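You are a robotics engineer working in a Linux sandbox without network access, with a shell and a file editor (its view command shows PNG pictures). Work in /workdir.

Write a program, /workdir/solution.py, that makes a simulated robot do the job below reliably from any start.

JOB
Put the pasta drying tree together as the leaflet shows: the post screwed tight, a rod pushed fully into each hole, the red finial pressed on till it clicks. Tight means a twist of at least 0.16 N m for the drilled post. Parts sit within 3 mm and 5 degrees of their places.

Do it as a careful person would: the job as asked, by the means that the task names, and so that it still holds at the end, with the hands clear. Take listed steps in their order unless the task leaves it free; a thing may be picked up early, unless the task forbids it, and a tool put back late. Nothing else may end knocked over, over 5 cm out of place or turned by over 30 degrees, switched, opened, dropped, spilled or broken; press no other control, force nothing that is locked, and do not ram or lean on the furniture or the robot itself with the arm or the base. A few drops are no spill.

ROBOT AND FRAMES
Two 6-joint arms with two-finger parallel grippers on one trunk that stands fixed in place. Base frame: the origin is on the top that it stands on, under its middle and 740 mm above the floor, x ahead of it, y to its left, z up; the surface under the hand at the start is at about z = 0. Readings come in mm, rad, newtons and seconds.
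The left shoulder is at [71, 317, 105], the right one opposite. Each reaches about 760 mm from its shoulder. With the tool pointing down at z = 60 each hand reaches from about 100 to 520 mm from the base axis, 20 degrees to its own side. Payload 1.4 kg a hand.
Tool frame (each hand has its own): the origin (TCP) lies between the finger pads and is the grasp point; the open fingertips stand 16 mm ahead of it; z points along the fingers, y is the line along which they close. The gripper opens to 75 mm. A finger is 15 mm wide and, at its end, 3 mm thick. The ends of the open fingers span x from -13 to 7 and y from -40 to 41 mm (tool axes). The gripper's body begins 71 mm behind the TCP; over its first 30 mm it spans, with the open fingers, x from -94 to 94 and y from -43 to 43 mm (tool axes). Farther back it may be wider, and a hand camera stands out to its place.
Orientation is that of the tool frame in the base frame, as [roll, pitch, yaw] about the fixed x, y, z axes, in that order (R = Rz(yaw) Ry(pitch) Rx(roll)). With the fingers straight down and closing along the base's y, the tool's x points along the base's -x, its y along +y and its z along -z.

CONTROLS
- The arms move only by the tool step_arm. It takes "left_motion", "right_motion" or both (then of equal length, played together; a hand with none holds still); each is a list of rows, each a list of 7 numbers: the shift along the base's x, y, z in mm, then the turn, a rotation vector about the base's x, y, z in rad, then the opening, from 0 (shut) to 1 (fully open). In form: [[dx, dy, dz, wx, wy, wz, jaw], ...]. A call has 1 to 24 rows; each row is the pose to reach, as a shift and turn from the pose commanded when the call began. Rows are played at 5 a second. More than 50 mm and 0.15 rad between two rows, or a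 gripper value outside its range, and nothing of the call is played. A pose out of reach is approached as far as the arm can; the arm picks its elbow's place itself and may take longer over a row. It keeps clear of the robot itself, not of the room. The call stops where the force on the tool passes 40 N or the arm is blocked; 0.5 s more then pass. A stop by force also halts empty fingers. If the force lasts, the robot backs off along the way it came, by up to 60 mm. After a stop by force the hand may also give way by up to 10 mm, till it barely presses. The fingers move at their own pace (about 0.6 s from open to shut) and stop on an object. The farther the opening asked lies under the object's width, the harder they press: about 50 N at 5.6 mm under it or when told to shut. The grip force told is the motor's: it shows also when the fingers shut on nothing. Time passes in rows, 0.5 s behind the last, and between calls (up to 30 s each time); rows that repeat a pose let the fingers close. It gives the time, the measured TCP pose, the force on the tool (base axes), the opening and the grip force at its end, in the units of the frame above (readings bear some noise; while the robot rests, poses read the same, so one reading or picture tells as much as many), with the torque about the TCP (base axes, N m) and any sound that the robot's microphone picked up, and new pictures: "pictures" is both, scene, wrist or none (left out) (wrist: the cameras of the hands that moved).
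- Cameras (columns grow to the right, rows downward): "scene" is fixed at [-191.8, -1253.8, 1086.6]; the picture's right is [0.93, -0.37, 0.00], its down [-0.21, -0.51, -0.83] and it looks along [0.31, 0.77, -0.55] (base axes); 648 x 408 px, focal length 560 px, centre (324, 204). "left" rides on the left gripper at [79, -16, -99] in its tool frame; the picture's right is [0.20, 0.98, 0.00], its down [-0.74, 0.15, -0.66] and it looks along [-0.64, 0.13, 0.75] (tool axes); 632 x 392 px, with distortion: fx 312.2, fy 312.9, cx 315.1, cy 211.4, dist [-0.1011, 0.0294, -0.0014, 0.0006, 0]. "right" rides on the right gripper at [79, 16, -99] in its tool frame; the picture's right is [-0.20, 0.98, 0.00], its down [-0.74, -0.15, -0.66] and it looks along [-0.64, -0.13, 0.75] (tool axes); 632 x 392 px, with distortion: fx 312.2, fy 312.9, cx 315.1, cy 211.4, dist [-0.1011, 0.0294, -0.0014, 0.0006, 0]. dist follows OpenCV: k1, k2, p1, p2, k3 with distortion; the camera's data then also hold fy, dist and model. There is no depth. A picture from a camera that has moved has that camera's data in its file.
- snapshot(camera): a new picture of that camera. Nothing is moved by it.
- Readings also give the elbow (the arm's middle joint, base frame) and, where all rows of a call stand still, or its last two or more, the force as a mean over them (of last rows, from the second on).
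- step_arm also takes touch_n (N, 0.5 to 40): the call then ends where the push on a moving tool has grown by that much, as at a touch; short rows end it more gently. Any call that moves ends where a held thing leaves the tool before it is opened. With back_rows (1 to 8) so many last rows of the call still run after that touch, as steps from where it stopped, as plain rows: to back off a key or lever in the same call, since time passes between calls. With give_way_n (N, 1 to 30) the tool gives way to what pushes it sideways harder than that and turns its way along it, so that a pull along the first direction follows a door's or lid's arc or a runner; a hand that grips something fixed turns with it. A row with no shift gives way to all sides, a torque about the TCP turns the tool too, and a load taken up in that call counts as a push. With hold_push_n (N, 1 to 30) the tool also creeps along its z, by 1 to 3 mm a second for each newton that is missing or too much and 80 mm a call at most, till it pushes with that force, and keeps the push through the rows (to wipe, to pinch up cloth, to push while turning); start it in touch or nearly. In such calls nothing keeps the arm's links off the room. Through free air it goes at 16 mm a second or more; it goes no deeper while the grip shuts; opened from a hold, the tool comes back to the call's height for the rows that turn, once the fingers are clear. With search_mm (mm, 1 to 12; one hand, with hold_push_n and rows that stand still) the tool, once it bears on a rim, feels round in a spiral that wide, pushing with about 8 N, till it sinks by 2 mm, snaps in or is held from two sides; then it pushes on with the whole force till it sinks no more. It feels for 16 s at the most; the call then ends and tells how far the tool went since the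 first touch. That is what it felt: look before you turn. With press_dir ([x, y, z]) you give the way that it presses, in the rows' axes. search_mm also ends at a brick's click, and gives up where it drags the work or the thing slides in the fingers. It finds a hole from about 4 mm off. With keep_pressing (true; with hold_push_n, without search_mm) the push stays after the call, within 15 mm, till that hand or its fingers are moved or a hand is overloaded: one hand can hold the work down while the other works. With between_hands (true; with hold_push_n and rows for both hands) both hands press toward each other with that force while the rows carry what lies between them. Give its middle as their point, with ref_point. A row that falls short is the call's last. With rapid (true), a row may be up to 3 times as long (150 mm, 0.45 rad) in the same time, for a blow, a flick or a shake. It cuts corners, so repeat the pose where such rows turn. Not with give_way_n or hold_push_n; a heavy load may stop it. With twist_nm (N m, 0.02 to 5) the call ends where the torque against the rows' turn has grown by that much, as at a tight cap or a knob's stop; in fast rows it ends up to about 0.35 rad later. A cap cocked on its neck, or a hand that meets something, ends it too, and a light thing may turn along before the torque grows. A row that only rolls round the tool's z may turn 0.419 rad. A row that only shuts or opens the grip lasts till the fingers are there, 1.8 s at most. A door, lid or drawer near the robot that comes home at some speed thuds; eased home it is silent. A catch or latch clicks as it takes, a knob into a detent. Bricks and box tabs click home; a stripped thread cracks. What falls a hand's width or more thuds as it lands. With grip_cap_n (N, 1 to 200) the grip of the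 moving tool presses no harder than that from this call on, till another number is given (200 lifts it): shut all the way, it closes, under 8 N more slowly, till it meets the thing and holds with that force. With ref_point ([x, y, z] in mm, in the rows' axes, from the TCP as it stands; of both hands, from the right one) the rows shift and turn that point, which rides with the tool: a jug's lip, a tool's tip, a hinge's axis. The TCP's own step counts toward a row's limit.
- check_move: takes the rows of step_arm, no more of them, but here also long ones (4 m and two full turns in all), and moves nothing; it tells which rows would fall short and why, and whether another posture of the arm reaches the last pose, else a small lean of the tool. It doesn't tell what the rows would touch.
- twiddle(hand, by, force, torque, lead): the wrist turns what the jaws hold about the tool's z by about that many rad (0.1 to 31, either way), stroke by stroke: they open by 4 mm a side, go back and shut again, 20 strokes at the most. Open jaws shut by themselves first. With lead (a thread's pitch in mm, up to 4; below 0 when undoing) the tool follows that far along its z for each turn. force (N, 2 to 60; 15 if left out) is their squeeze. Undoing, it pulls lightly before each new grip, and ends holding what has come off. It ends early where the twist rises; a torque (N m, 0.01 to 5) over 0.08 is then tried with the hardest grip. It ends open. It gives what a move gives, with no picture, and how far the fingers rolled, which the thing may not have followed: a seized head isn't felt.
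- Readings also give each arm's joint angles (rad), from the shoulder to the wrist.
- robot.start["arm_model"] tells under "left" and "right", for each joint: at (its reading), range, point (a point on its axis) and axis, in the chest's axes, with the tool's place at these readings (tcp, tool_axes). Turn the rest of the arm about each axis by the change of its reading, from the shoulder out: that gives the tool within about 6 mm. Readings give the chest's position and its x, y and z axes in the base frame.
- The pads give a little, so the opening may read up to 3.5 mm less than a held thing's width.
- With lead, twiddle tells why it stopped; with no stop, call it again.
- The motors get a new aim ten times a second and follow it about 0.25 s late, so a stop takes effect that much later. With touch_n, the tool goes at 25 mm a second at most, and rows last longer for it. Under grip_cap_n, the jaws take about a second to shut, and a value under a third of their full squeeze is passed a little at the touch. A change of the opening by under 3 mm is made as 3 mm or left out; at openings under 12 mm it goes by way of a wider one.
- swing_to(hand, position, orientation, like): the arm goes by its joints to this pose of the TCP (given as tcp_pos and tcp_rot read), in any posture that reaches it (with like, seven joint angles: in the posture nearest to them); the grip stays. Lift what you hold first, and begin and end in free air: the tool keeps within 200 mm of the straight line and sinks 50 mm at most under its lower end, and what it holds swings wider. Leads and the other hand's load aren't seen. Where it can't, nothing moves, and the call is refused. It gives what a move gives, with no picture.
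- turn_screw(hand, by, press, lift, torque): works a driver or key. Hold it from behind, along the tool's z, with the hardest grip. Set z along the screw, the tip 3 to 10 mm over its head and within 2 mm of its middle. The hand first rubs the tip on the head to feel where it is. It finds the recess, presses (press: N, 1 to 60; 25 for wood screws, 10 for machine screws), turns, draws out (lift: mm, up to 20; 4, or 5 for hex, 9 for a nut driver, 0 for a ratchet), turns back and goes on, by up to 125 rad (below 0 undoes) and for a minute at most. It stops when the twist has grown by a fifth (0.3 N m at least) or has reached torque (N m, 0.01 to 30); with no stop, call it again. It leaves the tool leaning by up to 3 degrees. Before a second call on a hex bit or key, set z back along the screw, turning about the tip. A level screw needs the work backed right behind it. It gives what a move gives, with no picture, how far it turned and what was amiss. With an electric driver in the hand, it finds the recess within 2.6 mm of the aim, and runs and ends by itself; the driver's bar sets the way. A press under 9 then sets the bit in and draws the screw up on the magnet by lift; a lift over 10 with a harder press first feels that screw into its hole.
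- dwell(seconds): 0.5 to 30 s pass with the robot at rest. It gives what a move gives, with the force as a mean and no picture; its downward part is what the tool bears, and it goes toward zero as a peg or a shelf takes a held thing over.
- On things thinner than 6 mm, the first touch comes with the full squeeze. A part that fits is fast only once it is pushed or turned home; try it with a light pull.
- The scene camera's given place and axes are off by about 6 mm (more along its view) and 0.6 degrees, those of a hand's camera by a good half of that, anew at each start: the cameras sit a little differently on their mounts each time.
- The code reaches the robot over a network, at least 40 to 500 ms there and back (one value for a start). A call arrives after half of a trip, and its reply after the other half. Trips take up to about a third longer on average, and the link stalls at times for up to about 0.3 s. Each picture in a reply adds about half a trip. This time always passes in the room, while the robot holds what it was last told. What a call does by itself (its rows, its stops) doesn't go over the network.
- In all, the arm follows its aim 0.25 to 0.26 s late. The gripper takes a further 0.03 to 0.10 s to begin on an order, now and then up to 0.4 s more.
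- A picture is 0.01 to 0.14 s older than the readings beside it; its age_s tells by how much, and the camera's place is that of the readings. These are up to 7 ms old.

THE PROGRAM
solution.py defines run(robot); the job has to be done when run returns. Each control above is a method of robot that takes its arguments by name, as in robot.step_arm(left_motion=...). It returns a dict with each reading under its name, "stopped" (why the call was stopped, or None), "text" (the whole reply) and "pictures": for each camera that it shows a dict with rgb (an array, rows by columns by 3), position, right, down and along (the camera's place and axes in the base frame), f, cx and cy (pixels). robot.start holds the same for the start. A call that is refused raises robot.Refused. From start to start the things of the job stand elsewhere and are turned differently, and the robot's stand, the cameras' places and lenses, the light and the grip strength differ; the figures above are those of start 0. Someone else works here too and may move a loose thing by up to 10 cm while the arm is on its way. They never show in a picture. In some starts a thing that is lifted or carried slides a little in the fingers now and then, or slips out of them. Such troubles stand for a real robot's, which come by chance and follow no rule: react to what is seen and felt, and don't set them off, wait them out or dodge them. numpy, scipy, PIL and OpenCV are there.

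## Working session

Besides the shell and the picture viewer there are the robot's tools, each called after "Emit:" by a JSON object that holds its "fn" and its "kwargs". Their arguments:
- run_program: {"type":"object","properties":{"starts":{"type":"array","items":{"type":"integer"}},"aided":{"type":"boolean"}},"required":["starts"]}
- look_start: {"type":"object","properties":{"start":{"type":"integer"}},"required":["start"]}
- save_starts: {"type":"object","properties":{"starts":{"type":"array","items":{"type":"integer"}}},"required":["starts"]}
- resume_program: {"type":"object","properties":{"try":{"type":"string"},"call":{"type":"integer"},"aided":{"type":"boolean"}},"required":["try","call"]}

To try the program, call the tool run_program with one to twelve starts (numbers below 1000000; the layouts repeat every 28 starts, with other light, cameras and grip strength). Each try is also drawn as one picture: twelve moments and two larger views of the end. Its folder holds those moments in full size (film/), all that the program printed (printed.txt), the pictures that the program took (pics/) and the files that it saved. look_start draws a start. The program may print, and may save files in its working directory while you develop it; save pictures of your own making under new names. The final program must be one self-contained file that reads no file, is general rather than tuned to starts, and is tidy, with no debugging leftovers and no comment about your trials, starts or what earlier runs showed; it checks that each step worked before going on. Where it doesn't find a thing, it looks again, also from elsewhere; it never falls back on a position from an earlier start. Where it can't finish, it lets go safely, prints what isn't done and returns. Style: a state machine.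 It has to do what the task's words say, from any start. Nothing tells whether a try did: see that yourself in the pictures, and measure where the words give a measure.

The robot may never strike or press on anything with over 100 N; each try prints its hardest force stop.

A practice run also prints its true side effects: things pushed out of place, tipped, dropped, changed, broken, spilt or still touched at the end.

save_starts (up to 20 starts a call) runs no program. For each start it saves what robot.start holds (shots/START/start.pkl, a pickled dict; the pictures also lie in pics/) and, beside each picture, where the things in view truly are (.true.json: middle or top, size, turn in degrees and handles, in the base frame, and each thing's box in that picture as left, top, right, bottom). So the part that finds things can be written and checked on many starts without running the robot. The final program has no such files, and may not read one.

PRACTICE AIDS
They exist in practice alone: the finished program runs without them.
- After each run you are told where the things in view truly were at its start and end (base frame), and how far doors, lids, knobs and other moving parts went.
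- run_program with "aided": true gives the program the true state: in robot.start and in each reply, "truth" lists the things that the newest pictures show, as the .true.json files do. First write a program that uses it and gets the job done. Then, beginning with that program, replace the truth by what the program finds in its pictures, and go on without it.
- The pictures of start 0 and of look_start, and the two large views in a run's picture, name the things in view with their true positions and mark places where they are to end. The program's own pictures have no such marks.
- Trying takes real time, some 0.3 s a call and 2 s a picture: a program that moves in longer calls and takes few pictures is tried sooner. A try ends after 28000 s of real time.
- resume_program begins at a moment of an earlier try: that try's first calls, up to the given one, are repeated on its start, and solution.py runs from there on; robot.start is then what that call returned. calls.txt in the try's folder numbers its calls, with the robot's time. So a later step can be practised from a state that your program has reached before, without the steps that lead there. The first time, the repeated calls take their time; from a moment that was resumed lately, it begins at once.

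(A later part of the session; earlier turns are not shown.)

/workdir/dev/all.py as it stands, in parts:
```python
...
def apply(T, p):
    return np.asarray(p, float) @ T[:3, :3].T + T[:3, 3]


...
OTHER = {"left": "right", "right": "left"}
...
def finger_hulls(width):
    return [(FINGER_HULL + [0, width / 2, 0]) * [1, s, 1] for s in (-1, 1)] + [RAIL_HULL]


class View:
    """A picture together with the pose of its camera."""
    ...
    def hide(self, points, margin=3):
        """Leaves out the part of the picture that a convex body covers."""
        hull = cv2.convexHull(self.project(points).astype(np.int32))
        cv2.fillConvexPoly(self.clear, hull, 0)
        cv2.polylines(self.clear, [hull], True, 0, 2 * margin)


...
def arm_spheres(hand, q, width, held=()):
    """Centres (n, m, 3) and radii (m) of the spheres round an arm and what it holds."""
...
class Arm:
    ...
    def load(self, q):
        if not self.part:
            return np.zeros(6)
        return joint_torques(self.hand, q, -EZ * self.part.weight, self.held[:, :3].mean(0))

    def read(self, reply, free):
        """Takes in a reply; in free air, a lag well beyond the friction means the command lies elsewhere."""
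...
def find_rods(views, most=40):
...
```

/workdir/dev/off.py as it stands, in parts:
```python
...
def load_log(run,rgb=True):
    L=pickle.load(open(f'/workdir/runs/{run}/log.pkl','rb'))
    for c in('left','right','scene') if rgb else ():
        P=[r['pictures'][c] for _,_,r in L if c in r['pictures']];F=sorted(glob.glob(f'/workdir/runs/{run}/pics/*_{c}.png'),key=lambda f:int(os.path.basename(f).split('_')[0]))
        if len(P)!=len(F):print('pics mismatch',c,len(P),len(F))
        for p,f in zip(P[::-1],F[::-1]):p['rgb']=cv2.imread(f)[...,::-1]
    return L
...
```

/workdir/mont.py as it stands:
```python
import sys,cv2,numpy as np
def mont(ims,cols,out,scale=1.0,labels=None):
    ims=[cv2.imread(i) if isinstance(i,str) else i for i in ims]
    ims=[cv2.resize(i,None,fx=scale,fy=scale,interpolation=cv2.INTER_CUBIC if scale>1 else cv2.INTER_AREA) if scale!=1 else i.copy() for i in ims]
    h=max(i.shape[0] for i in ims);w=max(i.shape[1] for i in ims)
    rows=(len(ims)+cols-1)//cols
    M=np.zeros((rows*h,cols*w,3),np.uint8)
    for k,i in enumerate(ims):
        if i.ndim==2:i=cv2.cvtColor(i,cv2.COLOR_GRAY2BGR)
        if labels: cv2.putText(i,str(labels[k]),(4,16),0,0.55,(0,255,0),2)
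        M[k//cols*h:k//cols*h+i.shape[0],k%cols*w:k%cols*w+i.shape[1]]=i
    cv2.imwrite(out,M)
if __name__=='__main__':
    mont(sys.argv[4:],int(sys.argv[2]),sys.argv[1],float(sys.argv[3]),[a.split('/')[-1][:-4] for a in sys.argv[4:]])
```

View /tmp/a.png

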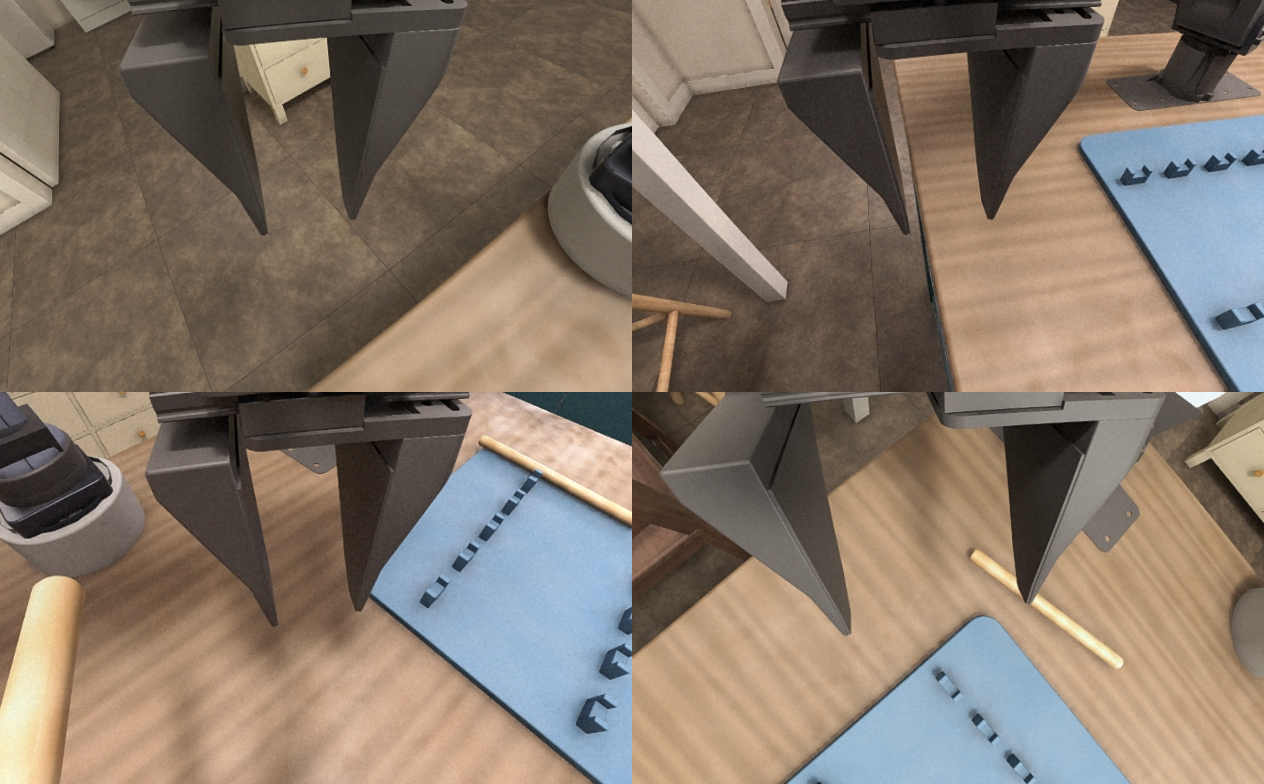

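```bash
cd /workdir && cat > dev/t90.py <<'E'
"""search views of a dev run: what find_rods makes of them"""
exec(open('/workdir/dev/off.py').read())
import re
run=sys.argv[1];L=load_log(run);F,VW=pickle.load(open(f'/workdir/runs/{run}/fits.pkl','rb'))
st=[(m[0],int(m[1])) for m in re.findall(r'^> (\w+) (\d+)',open(f'/workdir/runs/{run}/out.txt').read(),re.M)]
def view(t):
    h,T,w,C,oq,ow=VW[t];v=View(L[t][2]['pictures'][h],C)
    for hull in finger_hulls(w):v.hide(apply(T,hull),3)
    c,r=arm_spheres(OTHER[h],oq,ow);v.screens=list(np.c_[c[0],c[0],r]);return v
for (_,a),(n,b) in zip(st,st[1:]):
    tags=[t for t in sorted(VW) if a<t<=b and VW[t][2]>70]
    if n=='fetch_rod' and len(tags)>=3:
        for k in (3,8,15,30):
            if k-8>len(tags) or (k<30 and k>len(tags)):continue
            V=[view(t) for t in tags[:k]]
            print(run,a,len(V),[(r.T[:3,3].round().astype(int).tolist(),r.count,round(float(r.share),2)) for r in find_rods(V)],flush=True)
E
export OMP_NUM_THREADS=1; ls runs/*/fits.pkl | tail -22 | cut -d/ -f2 | tr '\n' ' '; echo; echo 045_start8 045_start12 045_start14 043_start50 046_start6 046_start13 | tr ' ' '\n' | timeout 400 xargs -P2 -n1 python3 dev/t90.py 2>&1 | cut -c1-420
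```

```text
039_start66 039_start76 040_start32 040_start39 040_start50 041_start32 041_start39 041_start50 042_start50 043_start50 044_start12 044_start44 044_start50 045_start12 045_start14 045_start8 046_start13 046_start5 046_start6 049_start13 049_start135 049_start50 
045_start12 753 3 [([483, 0, 3], 50, 0.86)]
045_start12 772 3 [([183, -104, 13], 50, 0.85), ([478, 27, 16], 139, 0.67)]
045_start8 767 3 [([235, 265, 13], 220, 0.99)]
045_start8 788 3 []
045_start14 683 3 [([420, -432, 48], 41, 0.6), ([326, -45, 4], 37, 0.8), ([-2, -311, 18], 51, 0.61), ([83, -440, 16], 33, 0.82), ([472, -39, 14], 89, 0.74)]
045_start14 700 3 [([326, -41, 17], 110, 0.68)]
045_start8 788 8 []
045_start14 717 3 [([316, -47, 15], 41, 0.76)]
045_start8 837 3 []
045_start8 837 8 [([535, -293, -2], 169, 0.7)]
045_start8 866 3 []
045_start8 866 8 []
045_start8 948 3 []
045_start8 948 8 [([65, -93, 35], 93, 0.6)]
045_start8 996 3 []
045_start8 996 8 [([745, -218, 10], 70, 0.67)]
045_start8 1025 3 []
045_start8 1025 8 [([192, 255, 12], 40, 1.0)]
045_start8 1190 3 [([260, 59, 5], 118, 0.86)]
```

```bash
cd /workdir; ls; cmp solution.py bak/final_0355.py && echo same; wc -l solution.py; python3 dev/names.py solution.py -u
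```

```text
bak
build.py
dev
dry
lay.py
mont.py
o
oo
pics
runs
shots
solution.py
src
start0
v
same
2824 solution.py
unused globals ['run']
unused attrs []
unused methods []
unknown self attrs []
```

```bash
cd /workdir; cat src/i_job.py
```

```text
# -------------------------------------------------------------------- the job

SITE_NEAR, SITE_FAR = np.array([325.0, 100.0]), np.array([370.0, 170.0])
SPARE_SITES = list(itertools.product((315.0, 340.0, 365.0), (105.0, 135.0, 165.0)))
CLIP_PLACE, CLIP_STEP, RACK_HEIGHT = 60.0, 45.0, 24.0
THREAD_TURN, FREE_DEPTH, SLACK_FORCE, LIGHT_PULL, PATIENCE, MOST_STEPS = 1100 * DEG, 4.0, 1.0, 7.0, 9, 400


def foot_capsules(T):
    return [moved_capsule(T, capsule([x, -y, -12], [x, y, -12], 12))
            for x, y in (FOOT_RADIUS - 10) * ring(20)[:10, :2]]


def clip_capsules(rod):
    """The rows of clips that a rod on its rack rests in; they may run on to either side of it."""
    aside = unit(np.cross(rod[:3, 2], EZ))
    middles = [apply(rod, EZ * end) + aside * slot * CLIP_STEP - 6 * EZ for end in (-CLIP_PLACE, CLIP_PLACE) for slot in range(-4, 5)]
    return [capsule(middle - 7 * aside, middle + 7 * aside, 6) for middle in middles]


class Job(TreeWork):
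    """The state machine: each state is a method that returns the next state."""

    def __init__(self, robot):
        super().__init__(robot)
        self.foot = self.site = self.finial = self.around = self.entry = self.needed = None
        self.rods, self.decoys, self.last_seen = [], [], np.array([330.0, 0, 0])
        self.standing = self.retightened = self.heard = self.clicked = False
        self.screwed = self.allowed = 0.0
        self.setbacks, self.reaches = collections.Counter(), collections.Counter()

    def neighbours(self):
        things = [c for rod in self.rods for c in ROD.capsules(rod)] + foot_capsules(self.post if self.standing else self.foot)
        return things + self.snags + ([] if self.finial is None else FINIAL.capsules(self.finial))

    def downward(self, T):
        """The way around a lying cylinder that points down."""
        return heading(-self.world.up @ T[:3, :3])

    def best_rods(self, views):
        rods = sorted(find_rods(views), key=lambda rod: -rod.share)
        return [rod.T for rod in rods[:HOLES - self.filled]]

    def refind_foot(self, views, near):
        self.foot = (find_foot(views, near) or self.search(lambda more: find_foot(more, near), near)).T

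    def survey(self):
        shots = survey(self.rig)
        sightings, spots = calibrate({hand: arm.model for hand, arm in self.arms.items()}, shots)
        if sightings.min() < 100:
            raise Trouble("the cameras show too little to measure the arms by")
        self.rig.take(self.rig.reply)
        views, world = [shot[3] for shot in shots], self.world
        world.up = upright(views)
        self.foot = (find_foot(views) or self.search(find_foot, self.last_seen)).T
        world.base = self.foot[:3, 3] - FOOT_HEIGHT * world.up
        world.clutter = clutter_spheres(spots, world.height(spots), shots)
        post, ball = find_lying_post(views), find_ball(views)
        self.post, self.finial, self.rods = post and post.T, ball and ball.T, self.best_rods(views)
        racked = [rod for rod in self.rods if world.height(np.array(rod_ends(rod))).min() > RACK_HEIGHT - 5]
        self.snags = [c for rod in racked for c in clip_capsules(rod)]
        #: say('  racked', len(self.snags) // 18, np.array([world.height(np.array(rod_ends(rod))) for rod in self.rods]).round().tolist())
        #: say('  found', post is not None, ball is not None, len(self.rods), sightings)
        return self.fetch_post

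    def next_task(self):
        """The state that follows from how far the job has come."""
        if not self.standing:
            return self.set_post if self.carrier(POST) else self.fetch_post
        if not self.tight:
            return self.screw_post
        if self.filled < HOLES:
            return self.turn_tree if self.proud is None else self.check_rod
        if not self.retightened:
            return self.retighten
        if not self.crowned:
            return self.pass_finial if self.carrier(FINIAL) else self.fetch_finial
        return self.finish if self.clicked else self.press_finial

    # The post

    def plan_stand(self, hand, grip):
        """How easily a hand stands the post on the foot with this grip and gets away, and its tool pose for that."""
        world, plans = self.world, []
        for turn in np.arange(0, 360, 10) * DEG:
            T = pose(frame_along(world.up) @ rot(EZ * turn), self.foot[:3, 3]) @ inv(grip)
            paths = [world.approach(hand, T, back, 10, 0.1, held=NOTHING, other=NOTHING, things={}, floor=25)
                     for back in (45 * world.up @ T[:3, :3], POST_BACK)]
            plans.append((sum(-9 if path is None else slack(path).min() - 0.3 * abs(path[0, 4]) for path in paths), T))
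        return max(plans, key=lambda plan: plan[0])

    def fetch_post(self):
        if self.post is None:
            self.post = self.search(find_lying_post, self.last_seen).T
        T, self.post, self.last_seen = self.post, None, apply(self.post, EZ * 150)
        self.world.things["loose post"] = POST.capsules(T)
        plans = []
        for hand in HANDS:
            grasps = []
            for along, pitch in itertools.product((120, 150, 180), (-0.1, 0.1, 0.3, 0.5)):
                cost = abs(along - 150) / 60 + abs(pitch - 0.1) + abs(norm(self.foot[:3, 3] - ARM_BASE[hand]) - 430) / 150
                cost += max(0, -self.plan_stand(hand, inv(crosswise(along, 0, pitch, 0)))[0])
                grasps += [Grasp(cost + abs(lean), crosswise(along, self.downward(T) + lean, pitch, 0), -65 * EZ, POST_JAW)
                           for lean in (0, -0.3, 0.3, -0.6, 0.6)]
            grasp = self.plan_pick(hand, POST, T, grasps, self.neighbours())
            plans += [(grasp, hand)] if grasp else []
        if not plans:
            raise Trouble("the post is out of reach")
        grasp, hand = min(plans, key=lambda plan: plan[0].cost)
        #: say('  post by', hand, grasp.T[:3, 3], [(h, g.cost) for g, h in plans], self.plan_stand(hand, inv(grasp.T))[0])
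        self.pick(hand, Body(BARE_POST, T, [3, 3, 3, 0.02, 0.02, 0.1], EZ * 150), POST, grasp)
        return self.set_post

    def set_post(self):
        """Stands the post on the foot's stud."""
        hand, world, up = self.carrier(POST), self.world, self.world.up
        arm = self.arms[hand]

        def watch(athwart):
            return self.look_at(OTHER[hand], np.vstack([apply(self.foot, 70 * ring(6)), self.foot[:3, 3] + 130 * up]), 230,
                                lambda o: 2 * abs(elevation(o) - 0.5) + 1.5 * abs(unit(o[:2]) @ unit(athwart[:2])))

        def measure():
            post, foot = self.in_hand(hand), Body(FOOT, self.foot, [5, 5, 2.5, 0.005, 0.005, 0])
            views, high = [self.look(OTHER[hand])], (post.T - foot.T)[:3, 3] @ up > STUD_LENGTH + 12
            if high:
                views.append(watch(views[0].eye - foot.T[:3, 3]))
            else:
                post.spread[2] = foot.spread[2] = 0.2
            fit_widely([foot, post, trusted(self.look(hand))] + [loose(view) for view in views], (12, 8, 4, 2, 1.5), ROUND_ABOUT)
            if not foot.plain(0.5):
                self.refind_foot(views, self.foot[:3, 3])
                raise Trouble("the foot isn't where it was")
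            if not post.plain():
                raise Trouble("the post isn't seen in the hand")
            grip = inv(arm.pose) @ post.T
            if high:
                arm.carry(POST, grip)
                self.foot = pose(self.foot[:3, :3], foot.T[:3, 3])
            #: V > 1 and say('   post', high, post.T[:3, 3], foot.T[:3, 3], *[t[1] for t in last_true(self, 'post', 'foot')])
            self.post = pose(self.stood_up(post.T)[:3, :3], foot.T[:3, 3])
            return shifted(self.post, up * STUD_LENGTH) @ inv(grip), up, grip[:3, 3]

        ease, T = self.plan_stand(hand, arm.grip)
        if ease < -15:
            return self.grip_afresh
        self.stand_aside(OTHER[hand])
        self.go(hand, world.reach(hand, shifted(T, 40 * up)), floor=35)
        watch(arm.pose[:3, 1])
        self.enter(hand, measure, (4.5, 4.5, 4.5))
        self.standing, self.screwed = True, 0.0
        self.place_tree(self.post)
        self.leave(hand, Grasp(0, None, POST_BACK, POST_JAW))
        self.holder = nearer_hand(self.post[:3, 3])
        self.pusher, mirror = OTHER[self.holder], [1, SIDE[self.holder]]
        self.site = np.clip(self.post[:2, 3] * mirror, SITE_NEAR, SITE_FAR) * mirror
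        return self.screw_post

    def to_site(self, most):
        """A step of at most this length towards the place where both arms can work on the tree."""
        away = np.r_[self.site - self.post[:2, 3], 0]
        return unit(away) * min(norm(away), most)

    def screw_post(self):
        """Turns the post till it drags the pressed-down foot round, which takes well over the twist asked for.

        If glare hides the foot's grain, it turns far longer than the thread is."""
        hand, (turn, (height, yaw, pitch)) = self.best_stroke(np.pi, self.to_site(12))
        self.stand_aside(hand)
        self.withdraw(OTHER[hand])
        for share in (0.65, 0.5, 0.35, 0.2):
            poses = [on_post(self.post, height, yaw - turn * (0.5 + t), pitch) for t in np.linspace(-share, share, 8)]
            watch = self.watching_place(OTHER[hand], poses, apply(self.post, FOOT_RADIUS * ring(8)), 250,
                                        lambda o: 2 * abs(elevation(o) - 0.7), ["post"])
            if watch is not None:
                break
        self.go(OTHER[hand], watch, OPEN)
        view = self.look(OTHER[hand])
        grain, press = None, 3.0
        for _ in range(30):
            post, foot = self.see_tree(view)
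            before, grain = grain, foot_grain(view, foot.T, POST.capsules(post.T))
            if before is not None:
                dragged, match = grain_turn(before, grain)
                self.screwed += turn - dragged
                #: (V > 1 or dragged > 0.2) and say('  screwed', self.screwed / DEG, dragged / DEG, 'gap', (post.T - foot.T)[:3, 3] @ self.world.up, *[t[1:3] for t in last_true(self, 'post', 'foot')])
                unseen = match < 0.5 and self.screwed > 2 * THREAD_TURN
                if unseen or dragged > 25 * DEG and (self.screwed > THREAD_TURN or press > 10):
                    self.tight = True
                    return self.find_tree
                press = press + 4 if dragged > 25 * DEG else 0.0 if self.screwed > 1.6 * THREAD_TURN else press
            turn, place = self.plan_stroke(hand, np.pi, self.to_site(12), True) or (0, None)
            if not turn:
                raise Trouble("no room to turn the post")
            self.stroke(hand, (turn, place), press, self.to_site(12))
            view = self.look(OTHER[hand])
        raise Trouble("the post doesn't get tight")

    def find_tree(self):
        """Looks at the tree afresh, to learn where it stands and how it is turned. Till then the arms keep well off it."""
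        for hand in HANDS:
            self.stand_aside(hand)
        self.world.things["rods"] = [wide_berth(self.post)]
        near = heading(ARM_BASE[self.pusher] - self.post[:3, 3]) + self.world.random.normal(0, 0.15)
        views = [self.look_at(self.pusher, apply(self.post, [EZ * 0, EZ * POST_LENGTH]), 330,
                              lambda o: 2 * angle(o, level(near + side) + 0.5 * EZ), ["post", "rods"]) for side in (-0.5, 0.5)]
        self.refind_foot(views, self.post[:3, 3])
        self.post, self.last_seen = pose(self.post[:3, :3], self.foot[:3, 3]), self.foot[:3, 3]
        if not self.tight and vote(views, apply(self.post, np.outer(range(60, 260, 10), EZ)), stained).mean() < 0.25:
            self.standing, self.post, self.world.things = False, None, {}
        else:
            self.see_tree(*views, swing=np.pi * self.tight)
        return self.next_task()

    # The rods

    def best_heading(self, site):
        """The force that the arms can bring to the next hole with the tree at a site, and the tree's heading for it."""
        grip = inv(lengthwise(0).T)
        phases = SIDE[self.pusher] * np.arange(60, 140, 4) * DEG - self.filled * HOLE_STEP
        forces = [self.plan_push(pose(rot(EZ * phase), np.r_[site, self.post[2, 3]]), grip)[0] for phase in phases]
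        forces = ndimage.gaussian_filter1d(forces, 2.5, mode="constant")
        return forces.max(), phases[forces.argmax()]

    def turn_tree(self):
        """Slides and turns the tree till the next hole faces a way in which the arms are strong."""
        force, goal = self.best_heading(self.site)
        if force < 12:
            self.site = max(np.array(SPARE_SITES) * [1, SIDE[self.holder]], key=lambda site: self.best_heading(site)[0])
            force, goal = self.best_heading(self.site)
        for strokes in range(8):
            left = (heading(self.post[:3, 0]) - goal + 0.5) % (2 * np.pi) - 0.5
            away = self.to_site(40)
            #: V > 1 and say('  left', left / DEG, away, force, *[t[1:3] for t in last_true(self, 'post', 'foot')])
            if abs(left) < 0.08 and norm(away) < 14:
                break
            self.shift_tree(left, away)
        for hand in HANDS:
            self.withdraw(hand)
        return self.find_tree if strokes > 2 else self.pass_rod if self.carrier(ROD) else self.fetch_rod

    def fetch_rod(self):
        if not self.rods:
            self.rods = self.search(self.best_rods, self.last_seen)
        plans, rods = [], self.rods
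        for (i, T), hand in itertools.product(enumerate(rods), HANDS):
            grasps = [Grasp(abs(along) / 30 + 1.5 * abs(lean) + abs(pitch),
                            end @ crosswise(along, self.downward(T @ end) + lean, pitch, 7.5), -60 * EZ, ROD_JAW)
                      for end in (np.eye(4), FLIP) for along in (0, -20, 20, -38, 38, -58, 58)
                      for lean in (0, -0.2, 0.2, -0.4, 0.4) for pitch in (0, -0.25, 0.25, -0.5, 0.5)]
            self.rods = rods[:i] + rods[i + 1:]
            grasp = self.plan_pick(hand, ROD, T, grasps, self.neighbours())
            if grasp:
                cost = grasp.cost + 0.5 * (hand == self.pusher) + norm((T - self.post)[:3, 3]) / 1000
                plans.append((cost, T, self.rods, hand, grasp))
        if not plans:
            self.rods = []
            self.setback("no rod is within reach")
            self.shift_tree(1.5, self.to_site(40))
            return self.fetch_rod
        _, T, self.rods, hand, grasp = min(plans, key=lambda plan: plan[0])
        self.last_seen = T[:3, 3]
        self.pick(hand, Body(ROD, T, [4, 1.5, 4, 0.01, 0.04, 0]), ROD, grasp)
        return self.turn_tree if self.setbacks[self.stage()] else self.pass_rod

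    def pass_over(self, giver, offer, then):
        meeting = self.plan_meeting(giver, offer)
        if meeting is None:
            return self.grip_afresh
        self.hand_over(giver, *meeting)
        return then

    def pass_rod(self):
        """Passes the rod from hand to hand till the pusher has it lengthwise."""
        giver, random = self.carrier(ROD), self.world.random
< truncated lines 278-438 >
...       Returns the post's pose, the rod's as if it were home, and how far it stands out; None for what doesn't show."""
        bodies, halfway = self.tree_bodies(), 14.0
        rod = Body(ROD_SIDES, self.post @ seated_rod(self.filled, halfway), [0.3, 0.3, 0, 0.03, 0.03, 0], -EZ * 74, carrier=bodies[0])
        fit_together(bodies + [rod, trusted(view)], (12, 6, 3, 2, 1.5))
        if not bodies[0].plain(0.5):
            raise Trouble("the tree isn't where it was")
        if gapes(view, bodies[0].T @ hole_frame(self.filled)):
            return bodies[0].T, None, None
        screens = view.screens + [c for body in bodies for c in body.part.capsules(body.T)]
        points, normal, offset, distinct = end_offsets(view, rod.T, 20, screens)
        slides, proud = np.arange(-60, 61), None
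        if rod.plain(0.4, 10) and (distinct > 0.5).any():
            moves = (view.project(points[0] + np.outer(slides, rod.T[:3, 2])) - view.project(points[0])) @ normal[0]
            proud = halfway + np.interp(offset[0], moves, slides)
        return bodies[0].T, backed(rod.T, halfway), proud

    def look_across(self, rod, rise):
        return self.look_at(self.pusher, apply(rod, np.outer([-80, 75, 90, 105], EZ)), 200,
                            lambda o: 3 * abs(o @ rod[:3, 2]) + 2 * abs(elevation(o) - rise), ["rod", "post"])

    def check_rod(self):
        """Looks from the side at how far the rod stands out, till two looks, or one and the push, agree on whether it is home."""
        self.place_tree(self.post)
        T = self.post @ seated_rod(self.filled, self.proud)
        told, misses = [self.proud], 0
        for rise in (0.9, 0.4, 1.3, 0.7, 1.1):
            post, seated, proud = self.see_rod(self.look_across(T, rise))
            misses += seated is None
            if misses > 1:
                self.proud, self.rods, self.last_seen = None, [], T[:3, 3]
                raise Trouble("the rod has fallen from its hole")
            told += [] if proud is None or proud < -3.5 else [proud]
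            home = np.array(told) < 3.2
            if max(home.sum(), (~home).sum()) > 1 + misses:
                break
        else:
            raise Trouble("the rod's end isn't seen")
        #: say('  rod', _n(self.rig), self.filled, 'needed', self.needed, 'of', self.allowed, 'proud', np.array(told), rise, [(round(norm(np.array(t[1])[:2] - p[1][:2]) - 74, 1), t[1][2] - 136 - 18 * self.filled) for t in last_true(self, 'rod') for p in last_true(self, 'post') if abs(t[1][2] - 136 - 18 * self.filled) < 8])
        if home.mean() > 0.5:
            self.filled, self.proud = self.filled + 1, None
        else:
            self.proud = np.median(told)
            self.setback("the rod stands out")
        self.place_tree(post)
        return self.next_task() if self.proud is None else self.hold_post

    def retighten(self):
        """Drags the pressed-down foot round once more, in case the work on the rods has eased the thread."""
        hand, plan = self.best_stroke(0.6, np.zeros(3))
        self.stand_aside(OTHER[hand])
        self.stroke(hand, plan, 3.0, np.zeros(3))
        self.retightened = True
        self.see_tree(self.look(hand), swing=0.5)
        return self.find_tree

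    # The finial

    def fetch_finial(self):
        world = self.world
        if self.finial is None:
            decoys, self.decoys = self.decoys, []
            self.finial, self.decoys = self.search(lambda views: find_ball(views, decoys), self.last_seen).T, decoys
        centre, self.finial = self.finial[:3, 3], None
        hand, self.last_seen = min(HANDS, key=lambda h: norm(centre - ARM_BASE[h]) + 250 * self.reaches[h]), centre
        self.reaches[hand] += 1
        self.stand_aside(OTHER[hand])
        near = heading(ARM_BASE[hand] - centre) + world.random.normal(0, 0.2)
        ways = [level(near + side) + 0.55 * EZ for side in (-1.3, 0, 1.3)] + [EZ]
        views = [self.look_at(hand, centre + 20 * ring(4), 150, lambda o: 3 * angle(o, way)) for way in ways]
        ball = find_ball(views)
        if ball is None or not ball.plain(0.6, 45):
            self.decoys.append(centre)
            raise Trouble("the finial isn't where it was")
        cameras = [loose(view) for view in views[:-1]] + [trusted(views[-1])]
        fit_together([ball] + cameras, (4, 3, 2))
        T = with_collar([camera.views[0] for camera in cameras], ball.T[:3, 3]).T
        #: say('  finial', T[:3, 3], 'tilt', angle(T[:3, 2], world.up) / DEG, last_true(self, 'finial'))
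        grasps, direct = [], self.crowning_pitches(hand)
        for pitch in PITCHES:
            detour = (pitch not in direct) * min(1 + 2 * abs(wrap(pitch - GIVING_PITCH)), 2 + 2 * abs(pitch - UPRIGHT_PITCH))
            for around, skew in itertools.product(np.arange(0, 360, 6) * DEG, np.r_[0, 0, 0, np.arange(-5, 6) * 0.3]):
                grasp = on_finial(*world.random.uniform(-3, 3, 2) * DEG + [around, pitch], skew)
                x, y, z = world.up @ (T @ grasp.T)[:3, :3]
                if z < -0.6 and abs(y) < 0.3:
                    grasps.append(grasp._replace(cost=detour + abs(x + 0.45) + 3 * abs(y) + 5 * abs(skew)))
        grasp = self.plan_pick(hand, FINIAL, T, grasps, self.neighbours())
        if grasp is None:
            if self.post[1, 3] * SIDE[hand] > 90:
                self.shift_tree(0.2, -45 * SIDE[hand] * EY)
            raise Trouble("the finial is out of reach")
        self.reaches.clear()
        self.pick(hand, Body(FINIAL, T, [2, 2, 2, 0, 0, 0]), FINIAL, grasp)
        return self.pass_finial if abs(grasp.T[2, 1]) < 0.4 else self.grip_afresh

    def pass_finial(self):
        """Passes the finial from hand to hand till one has it by a grip with which it can set it on.

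        Such a grip is best taken from a hand that holds it from below."""
        giver, random = self.carrier(FINIAL), self.world.random
        if self.plan_crown(giver, self.arms[giver].grip) is not None:
            return self.set_finial
        pitches = np.r_[self.crowning_pitches(OTHER[giver]), GIVING_PITCH + np.linspace(-0.25, 0.25, 4)]

        def offer():
            pitch = random.choice(pitches)
            return on_finial(random.choice([-1, 1]) * random.normal(np.pi / 2, 0.2), pitch)._replace(cost=3.0 * (pitch < -1))

        return self.pass_over(giver, offer, self.pass_finial)

    def set_finial(self):
        """Sets the finial on the post's peg. Its place in the hand is measured while the post doesn't hide it.

        One camera tells distance poorly, so later tries aim a little nearer or farther."""
        hand, up = self.carrier(FINIAL), self.world.up
        arm, top, tries = self.arms[hand], EZ * (POST_LENGTH + PEG_LENGTH), collections.deque([-5, 0, 2.5, -2.5, 5])

        def measure():
            finial, bodies = self.in_hand(hand), self.tree_bodies()
            above = (finial.T[:3, 3] - apply(self.post, top)) @ up - COLLAR_END
            if above > 15:
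                fit_widely([finial, trusted(self.look(hand))], (6, 3, 2, 1.5, 1), 4 * ring(6) @ frame_along(arm.pose[:3, 1]).T)
                if not finial.plain():
                    raise Trouble("the finial isn't seen in the hand")
                arm.carry(FINIAL, inv(arm.pose) @ finial.T)
                self.slide(hand, shifted(arm.pose, (10 - above) * up))
                tries.rotate(-1)
            fit_widely(bodies + [trusted(self.look(hand))], (10, 6, 3, 2, 1.5, 1), np.outer([-6, 6], up))
            if not bodies[0].plain(0.6, 12):
                raise Trouble("the post's top isn't seen")
            end, axes = apply(arm.grip, -EZ * COLLAR_END), turn_onto((arm.pose @ arm.grip)[:3, 2], up) @ arm.pose[:3, :3]
            #: V > 1 and say('   finial', tries[0], end, angle(finial.T[:3, 2], up) / DEG, *[t[1:] for t in last_true(self, 'finial', 'post')])
            return pose(axes, apply(bodies[0].T, top) + tries[0] * np.cross(axes[:, 1], up) - axes @ end), up, end

        self.stand_aside(OTHER[hand])
        self.go(hand, self.world.reach(hand, shifted(self.plan_crown(hand, arm.grip), 40 * up)))
        self.enter(hand, measure, (5.0, 4.0, 3.0))
        self.crowned = True
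        self.leave(hand, Grasp(0, None, 10 * up @ arm.pose[:3, :3] - 40 * EZ, FINIAL_JAW))
        self.withdraw(hand)
        return self.press_finial

    def see_finial(self, hand):
        """The finial's pose on the peg as this hand sees it, and how far it is from home."""
        bodies = self.tree_bodies()
        finial = Body(FINIAL, self.post @ CROWN @ pose(p=4 * EZ), [1, 1, 6, 0.05, 0.05, 0], carrier=bodies[0])
        fit_together([finial, trusted(self.look(hand)), loose(self.look(OTHER[hand]))] + bodies, (10, 6, 3, 2, 1.5, 1))
        if bodies[0].plain(0.55) and vote([self.look(OTHER[hand])], apply(finial.T, 8 * ring(8)), red).mean() < 0.2:
            self.crowned, self.last_seen = False, self.post[:3, 3]
        if not (self.crowned and finial.plain() and bodies[0].plain(0.55)):
            raise Trouble("the finial isn't seen on the post")
        #: say('   gap', (inv(bodies[0].T @ CROWN) @ finial.T)[:3, 3], last_true(self, 'finial', 'post'))
        return finial.T, (inv(bodies[0].T @ CROWN) @ finial.T)[2, 3]

    def press_finial(self):
        """Presses on the finial with shut fingertips, harder and harder till it clicks."""
        self.place_tree(self.post)
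        up, top = self.world.up, apply(self.post @ CROWN, EZ * (BALL_TOP + 4))
        most, hand, axes, tip = self.plan_press(top)
        #: say('   press', most, hand, tip)
        arm = self.arms[hand]
        self.stand_aside(OTHER[hand])
        self.go(hand, self.world.reach(hand, pose(axes, top + 25 * up - axes @ tip)), 0.0)
        poses = [shifted(arm.pose, -depth * up) for depth in (0, 70, 140)]
        self.go(OTHER[hand], self.watching_place(OTHER[hand], poses, top - np.outer([0, 35, 70], up), 230,
                                                 lambda o: 2 * abs(elevation(o) - 0.1), ["post", "finial"]), OPEN, False)
        top = apply(self.see_finial(hand)[0], EZ * BALL_TOP)
        arm.bias = np.zeros(6)
        self.rig.creep(hand, pose(axes, top + 3 * up - axes @ tip), up, tip)
        self.rig.touching.add(hand)
        arm.grasp = Grasp(0, None, 25 * up @ axes, 0.0)
        self.rig.press(hand, -4 * up, [-3 * up], tip)
        for force in most * np.r_[np.linspace(0.3, 1, 6), 1.2, 1.4, 1.6]:
            q = ik(hand, pose(axes, top + up * ((apply(arm.pose, tip) - top) @ up) - axes @ tip))
            try:
                self.rig.jiggle([{hand: (q, -push * up, tip)} for push in (force, min(force, most))])
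            finally:
                self.heard |= any(sound in self.rig.reply["text"] for sound in ("snap", "click"))
            #: say('   press', force, apply(arm.pose, tip) - top, extra(self.rig.reply))
            if self.heard:
                break
        self.rig.relax(hand)
        self.withdraw(hand)
        gap = self.see_finial(hand)[1]
        self.clicked, self.heard = gap < (2.5 if self.heard else 0.3), False
        if not self.clicked:
            raise Trouble("the finial doesn't click home")
        return self.finish

    # Trouble and the end

    def setback(self, why):
        print(f"Trouble at {self.rig.reply['time']:.0f} s with {self.filled} rods in: {why}.")
        #: say('  TROUBLE', _n(self.rig), why, [(f.name, f.lineno) for f in traceback.extract_tb(getattr(why, '__traceback__', None))][1:])
        self.setbacks[self.stage()] += 1

    def stage(self):
        return self.standing, self.tight, self.filled, self.crowned

    def step(self, state):
        try:
            state = state()
        except (Trouble, self.rig.robot.Refused) as trouble:
            self.setback(trouble)
            state = self.recover
        return self.give_up if state and self.setbacks[self.stage()] > PATIENCE else state

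    def free_hands(self):
        """Eases off, lets go of what isn't carried and backs away."""
        if self.rig.touching:
            self.rig.relax(*self.rig.touching)
        for hand in (self.pusher, self.holder):
            arm = self.arms[hand]
            if arm.part and not arm.holds(arm.part):
                self.last_seen = arm.pose[:3, 3]
                self.post = None if arm.part is POST else self.post
                arm.carry()
            if arm.grasp and not arm.part:
                self.let_go(hand)
            self.withdraw(hand)
        self.rig.touching.clear()

    def put_back(self):
        for hand, arm in self.arms.items():
            if arm.part:
                self.post = self.post if self.standing else None
                self.lay_down(hand, self.neighbours() + ([wide_berth(self.post, 75)] if self.standing else []))
                self.last_seen = arm.pose[:3, 3]

    def grip_afresh(self):
        self.setback("the grip is of no use")
        self.put_back()
        return self.next_task()

    def recover(self):
        if "meet the other arm" in self.rig.reply["text"]:
            for hand in [hand for hand in HANDS if hand not in self.rig.touching]:
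                with contextlib.suppress(Trouble):
                    self.stand_aside(hand)
        self.free_hands()
        for hand in HANDS:
            self.rig.shake_down(hand)
        if self.setbacks[self.stage()] == 4:
            self.put_back()
        return self.survey if self.foot is None else self.find_tree if self.standing else self.next_task()

    def finish(self):
        """Takes the hands well away and makes sure from there that the tree still stands."""
        for hand in HANDS:
            self.stand_aside(hand)
        self.world.things["rods"] = [wide_berth(self.post, 90)]
        self.see_tree(self.look_at(self.pusher, apply(self.post, [EZ * 0, EZ * POST_LENGTH]), 420,
                                   lambda o: 2 * abs(elevation(o) - 0.6), list(self.world.things)))
        #: say('  end', self.arms[self.pusher].pose[:3, 3], self.post[:3, 3], self.world.gaps(self.pusher, self.arms[self.pusher].q, floor=0, other=NOTHING))
        print("The tree is put together.")

    def give_up(self):
        with contextlib.suppress(Trouble, self.rig.robot.Refused):
            self.free_hands()
        with contextlib.suppress(Trouble, self.rig.robot.Refused):
            self.put_back()
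        for hand in HANDS:
            with contextlib.suppress(Trouble, self.rig.robot.Refused):
                self.stand_aside(hand)
        undone = [("the post isn't screwed tight", not self.tight), (f"{HOLES - self.filled} rods aren't in", self.filled < HOLES),
                  ("the finial isn't pressed on", not self.clicked), ("the hands may not be clear", self.clicked)]
        print("Not done: " + "; ".join(text for text, true in undone if true) + ".")


def run(robot):
    job = Job(robot)
    state = job.survey
    for _ in range(MOST_STEPS):
        state = job.step(state)
        if state is None:
            return
    job.give_up()
```

```bash
cd /workdir; python3 -m py_compile solution.py && echo compiles; grep -nE '^(import|from) ' solution.py; echo '--- file access / aids / leftovers'; grep -nEi '\bopen\(|pickle|np\.(load|save)|imread|imwrite|\.save\(|truth|last_true|#:|say\(|traceback|TODO|debug|\btrial|start [0-9]' solution.py; echo '--- prints'; grep -n 'print(' solution.py; echo '--- comments'; grep -nE '^\s*#|  # ' solution.py; sed -n 1,25p solution.py; rm -rf __pycache__
```

```text
compiles
7:import collections
8:import contextlib
9:import copy
10:import itertools
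12:import cv2
13:import numpy as np
14:from scipy import ndimage
15:from scipy.spatial.distance import cdist
16:from scipy.spatial.transform import Rotation
--- file access / aids / leftovers
--- prints
2742:        print(f"Trouble at {self.rig.reply['time']:.0f} s with {self.filled} rods in: {why}.")
2802:        print("The tree is put together.")
2814:        print("Not done: " + "; ".join(text for text, true in undone if true) + ".")
--- comments
18:# ---------------------------------------------------------------- geometry
137:# -------------------------------------------------------------- kinematics
221:# ------------------------------------------------- where an arm truly stands
272:# ------------------------------------------------------------------ pictures
357:# ---------------------------------------------------------- self-calibration
502:# -------------------------------------------------------- keeping arms clear
555:# -------------------------------------------------------------------- motion
739:# ------------------------------------------------------------ the first look
774:# ----------------------------------------------------------------- the parts
775:# Each part has its own axes, with z along it. The origin is the middle of the foot's top face,
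776:# the post's threaded end, the middle of a rod and the middle of the finial's ball.
807:# An outline is an array (n, 3, 3) of points, each with its tangent and its direction out of the material.
916:# ---------------------------------------------------- fitting parts to edges
1129:# ------------------------------------------------- finding parts on the table
1426:# ------------------------------------------------------------- planning moves
1594:# ------------------------------------------------------- what the hands can do
1599:# A way to take a part: how much it is disliked, the tool's pose in the part's axes,
1600:# the step back in tool axes from which the hand comes, and the opening with which it comes.
1890:# ----------------------------------------------------------- working the tree
2135:# -------------------------------------------------------------------- the job
2212:    # The post
2344:    # The rods
2611:    # The finial
2739:    # Trouble and the end
"""Puts the pasta drying tree together with two soft arms.

A first look round the table measures the arms and their cameras and finds the parts. The state machine Job then
screws the post onto the foot, pushes a rod into each hole while the other hand holds the post, and presses the
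finial on. Lengths are in mm, angles in rad and forces in N; a pose is a 4 x 4 matrix in the base frame."""

import collections
import contextlib
import copy
import itertools

import cv2
import numpy as np
from scipy import ndimage
from scipy.spatial.distance import cdist
from scipy.spatial.transform import Rotation

# ---------------------------------------------------------------- geometry

EX, EY, EZ = np.eye(3)
DEG = np.pi / 180
norm, inv = np.linalg.norm, np.linalg.inv


def unit(v):
```

```bash
cd /workdir; ls -d runs/* | tail -20; for d in $(ls -d runs/046* runs/047* runs/048* runs/050* 2>/dev/null); do for f in $(find $d -name printed.txt | sort); do echo "== $f"; grep -E 'Trouble|Not done|put together' $f | cut -c1-140; done; done
```

```text
runs/044_start44
runs/044_start50
runs/045_start12
runs/045_start14
runs/045_start8
runs/046_start13
runs/046_start5
runs/046_start6
runs/047_start127
runs/047_start130
runs/047_start133
runs/048_start135
runs/048_start136
runs/048_start138
runs/049_start13
runs/049_start135
runs/049_start50
runs/050_start139
runs/050_start140
runs/050_start141
== runs/046_start13/printed.txt
Trouble: a move ended early (out of reach).
The tree is put together.
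== runs/046_start5/printed.txt
Trouble: the rod stands out.
Trouble: the rod stands out.
The tree is put together.
== runs/046_start6/printed.txt
Trouble: the rod has no hold in its hole.
The tree is put together.
== runs/047_start127/printed.txt
Trouble: the right arm can't reach.
Trouble: the right arm can't reach.
Trouble: the right arm can't reach.
Trouble: the right arm can't reach.
Trouble: the left hand missed the finial.
The tree is put together.
== runs/047_start130/printed.txt
Trouble: the rod stands out.
Trouble: a move ended early (stopped in row 7 (right hand): the force on the tool passed its limit at 40 N (the readings are from after the 
The tree is put together.
== runs/047_start133/printed.txt
The tree is put together.
== runs/048_start135/printed.txt
Trouble at 1763 s with 8 rods in: the tree isn't where it was.
The tree is put together.
== runs/048_start136/printed.txt
The tree is put together.
== runs/048_start138/printed.txt
Trouble at 600 s with 0 rods in: the rod isn't where it was.
Trouble at 629 s with 0 rods in: the rod isn't where it was.
Trouble at 662 s with 0 rods in: the rod isn't where it was.
Trouble at 692 s with 0 rods in: the rod isn't where it was.
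Trouble at 1296 s with 4 rods in: the grip is of no use.
Trouble at 1480 s with 5 rods in: the rod isn't where it was.
Trouble at 1565 s with 5 rods in: the right hand missed the rod.
Trouble at 1618 s with 5 rods in: the rod isn't seen in the left hand.
Trouble at 1667 s with 5 rods in: the rod isn't seen in the left hand.
The tree is put together.
== runs/050_start139/printed.txt
Trouble at 1786 s with 8 rods in: the left hand missed the rod.
Trouble at 1971 s with 8 rods in: the right hand missed the rod.
Trouble at 2049 s with 8 rods in: the rod isn't where it was.
The tree is put together.
== runs/050_start140/printed.txt
The tree is put together.
== runs/050_start141/printed.txt
Trouble at 718 s with 1 rods in: the rod stands out.
The tree is put together.
```

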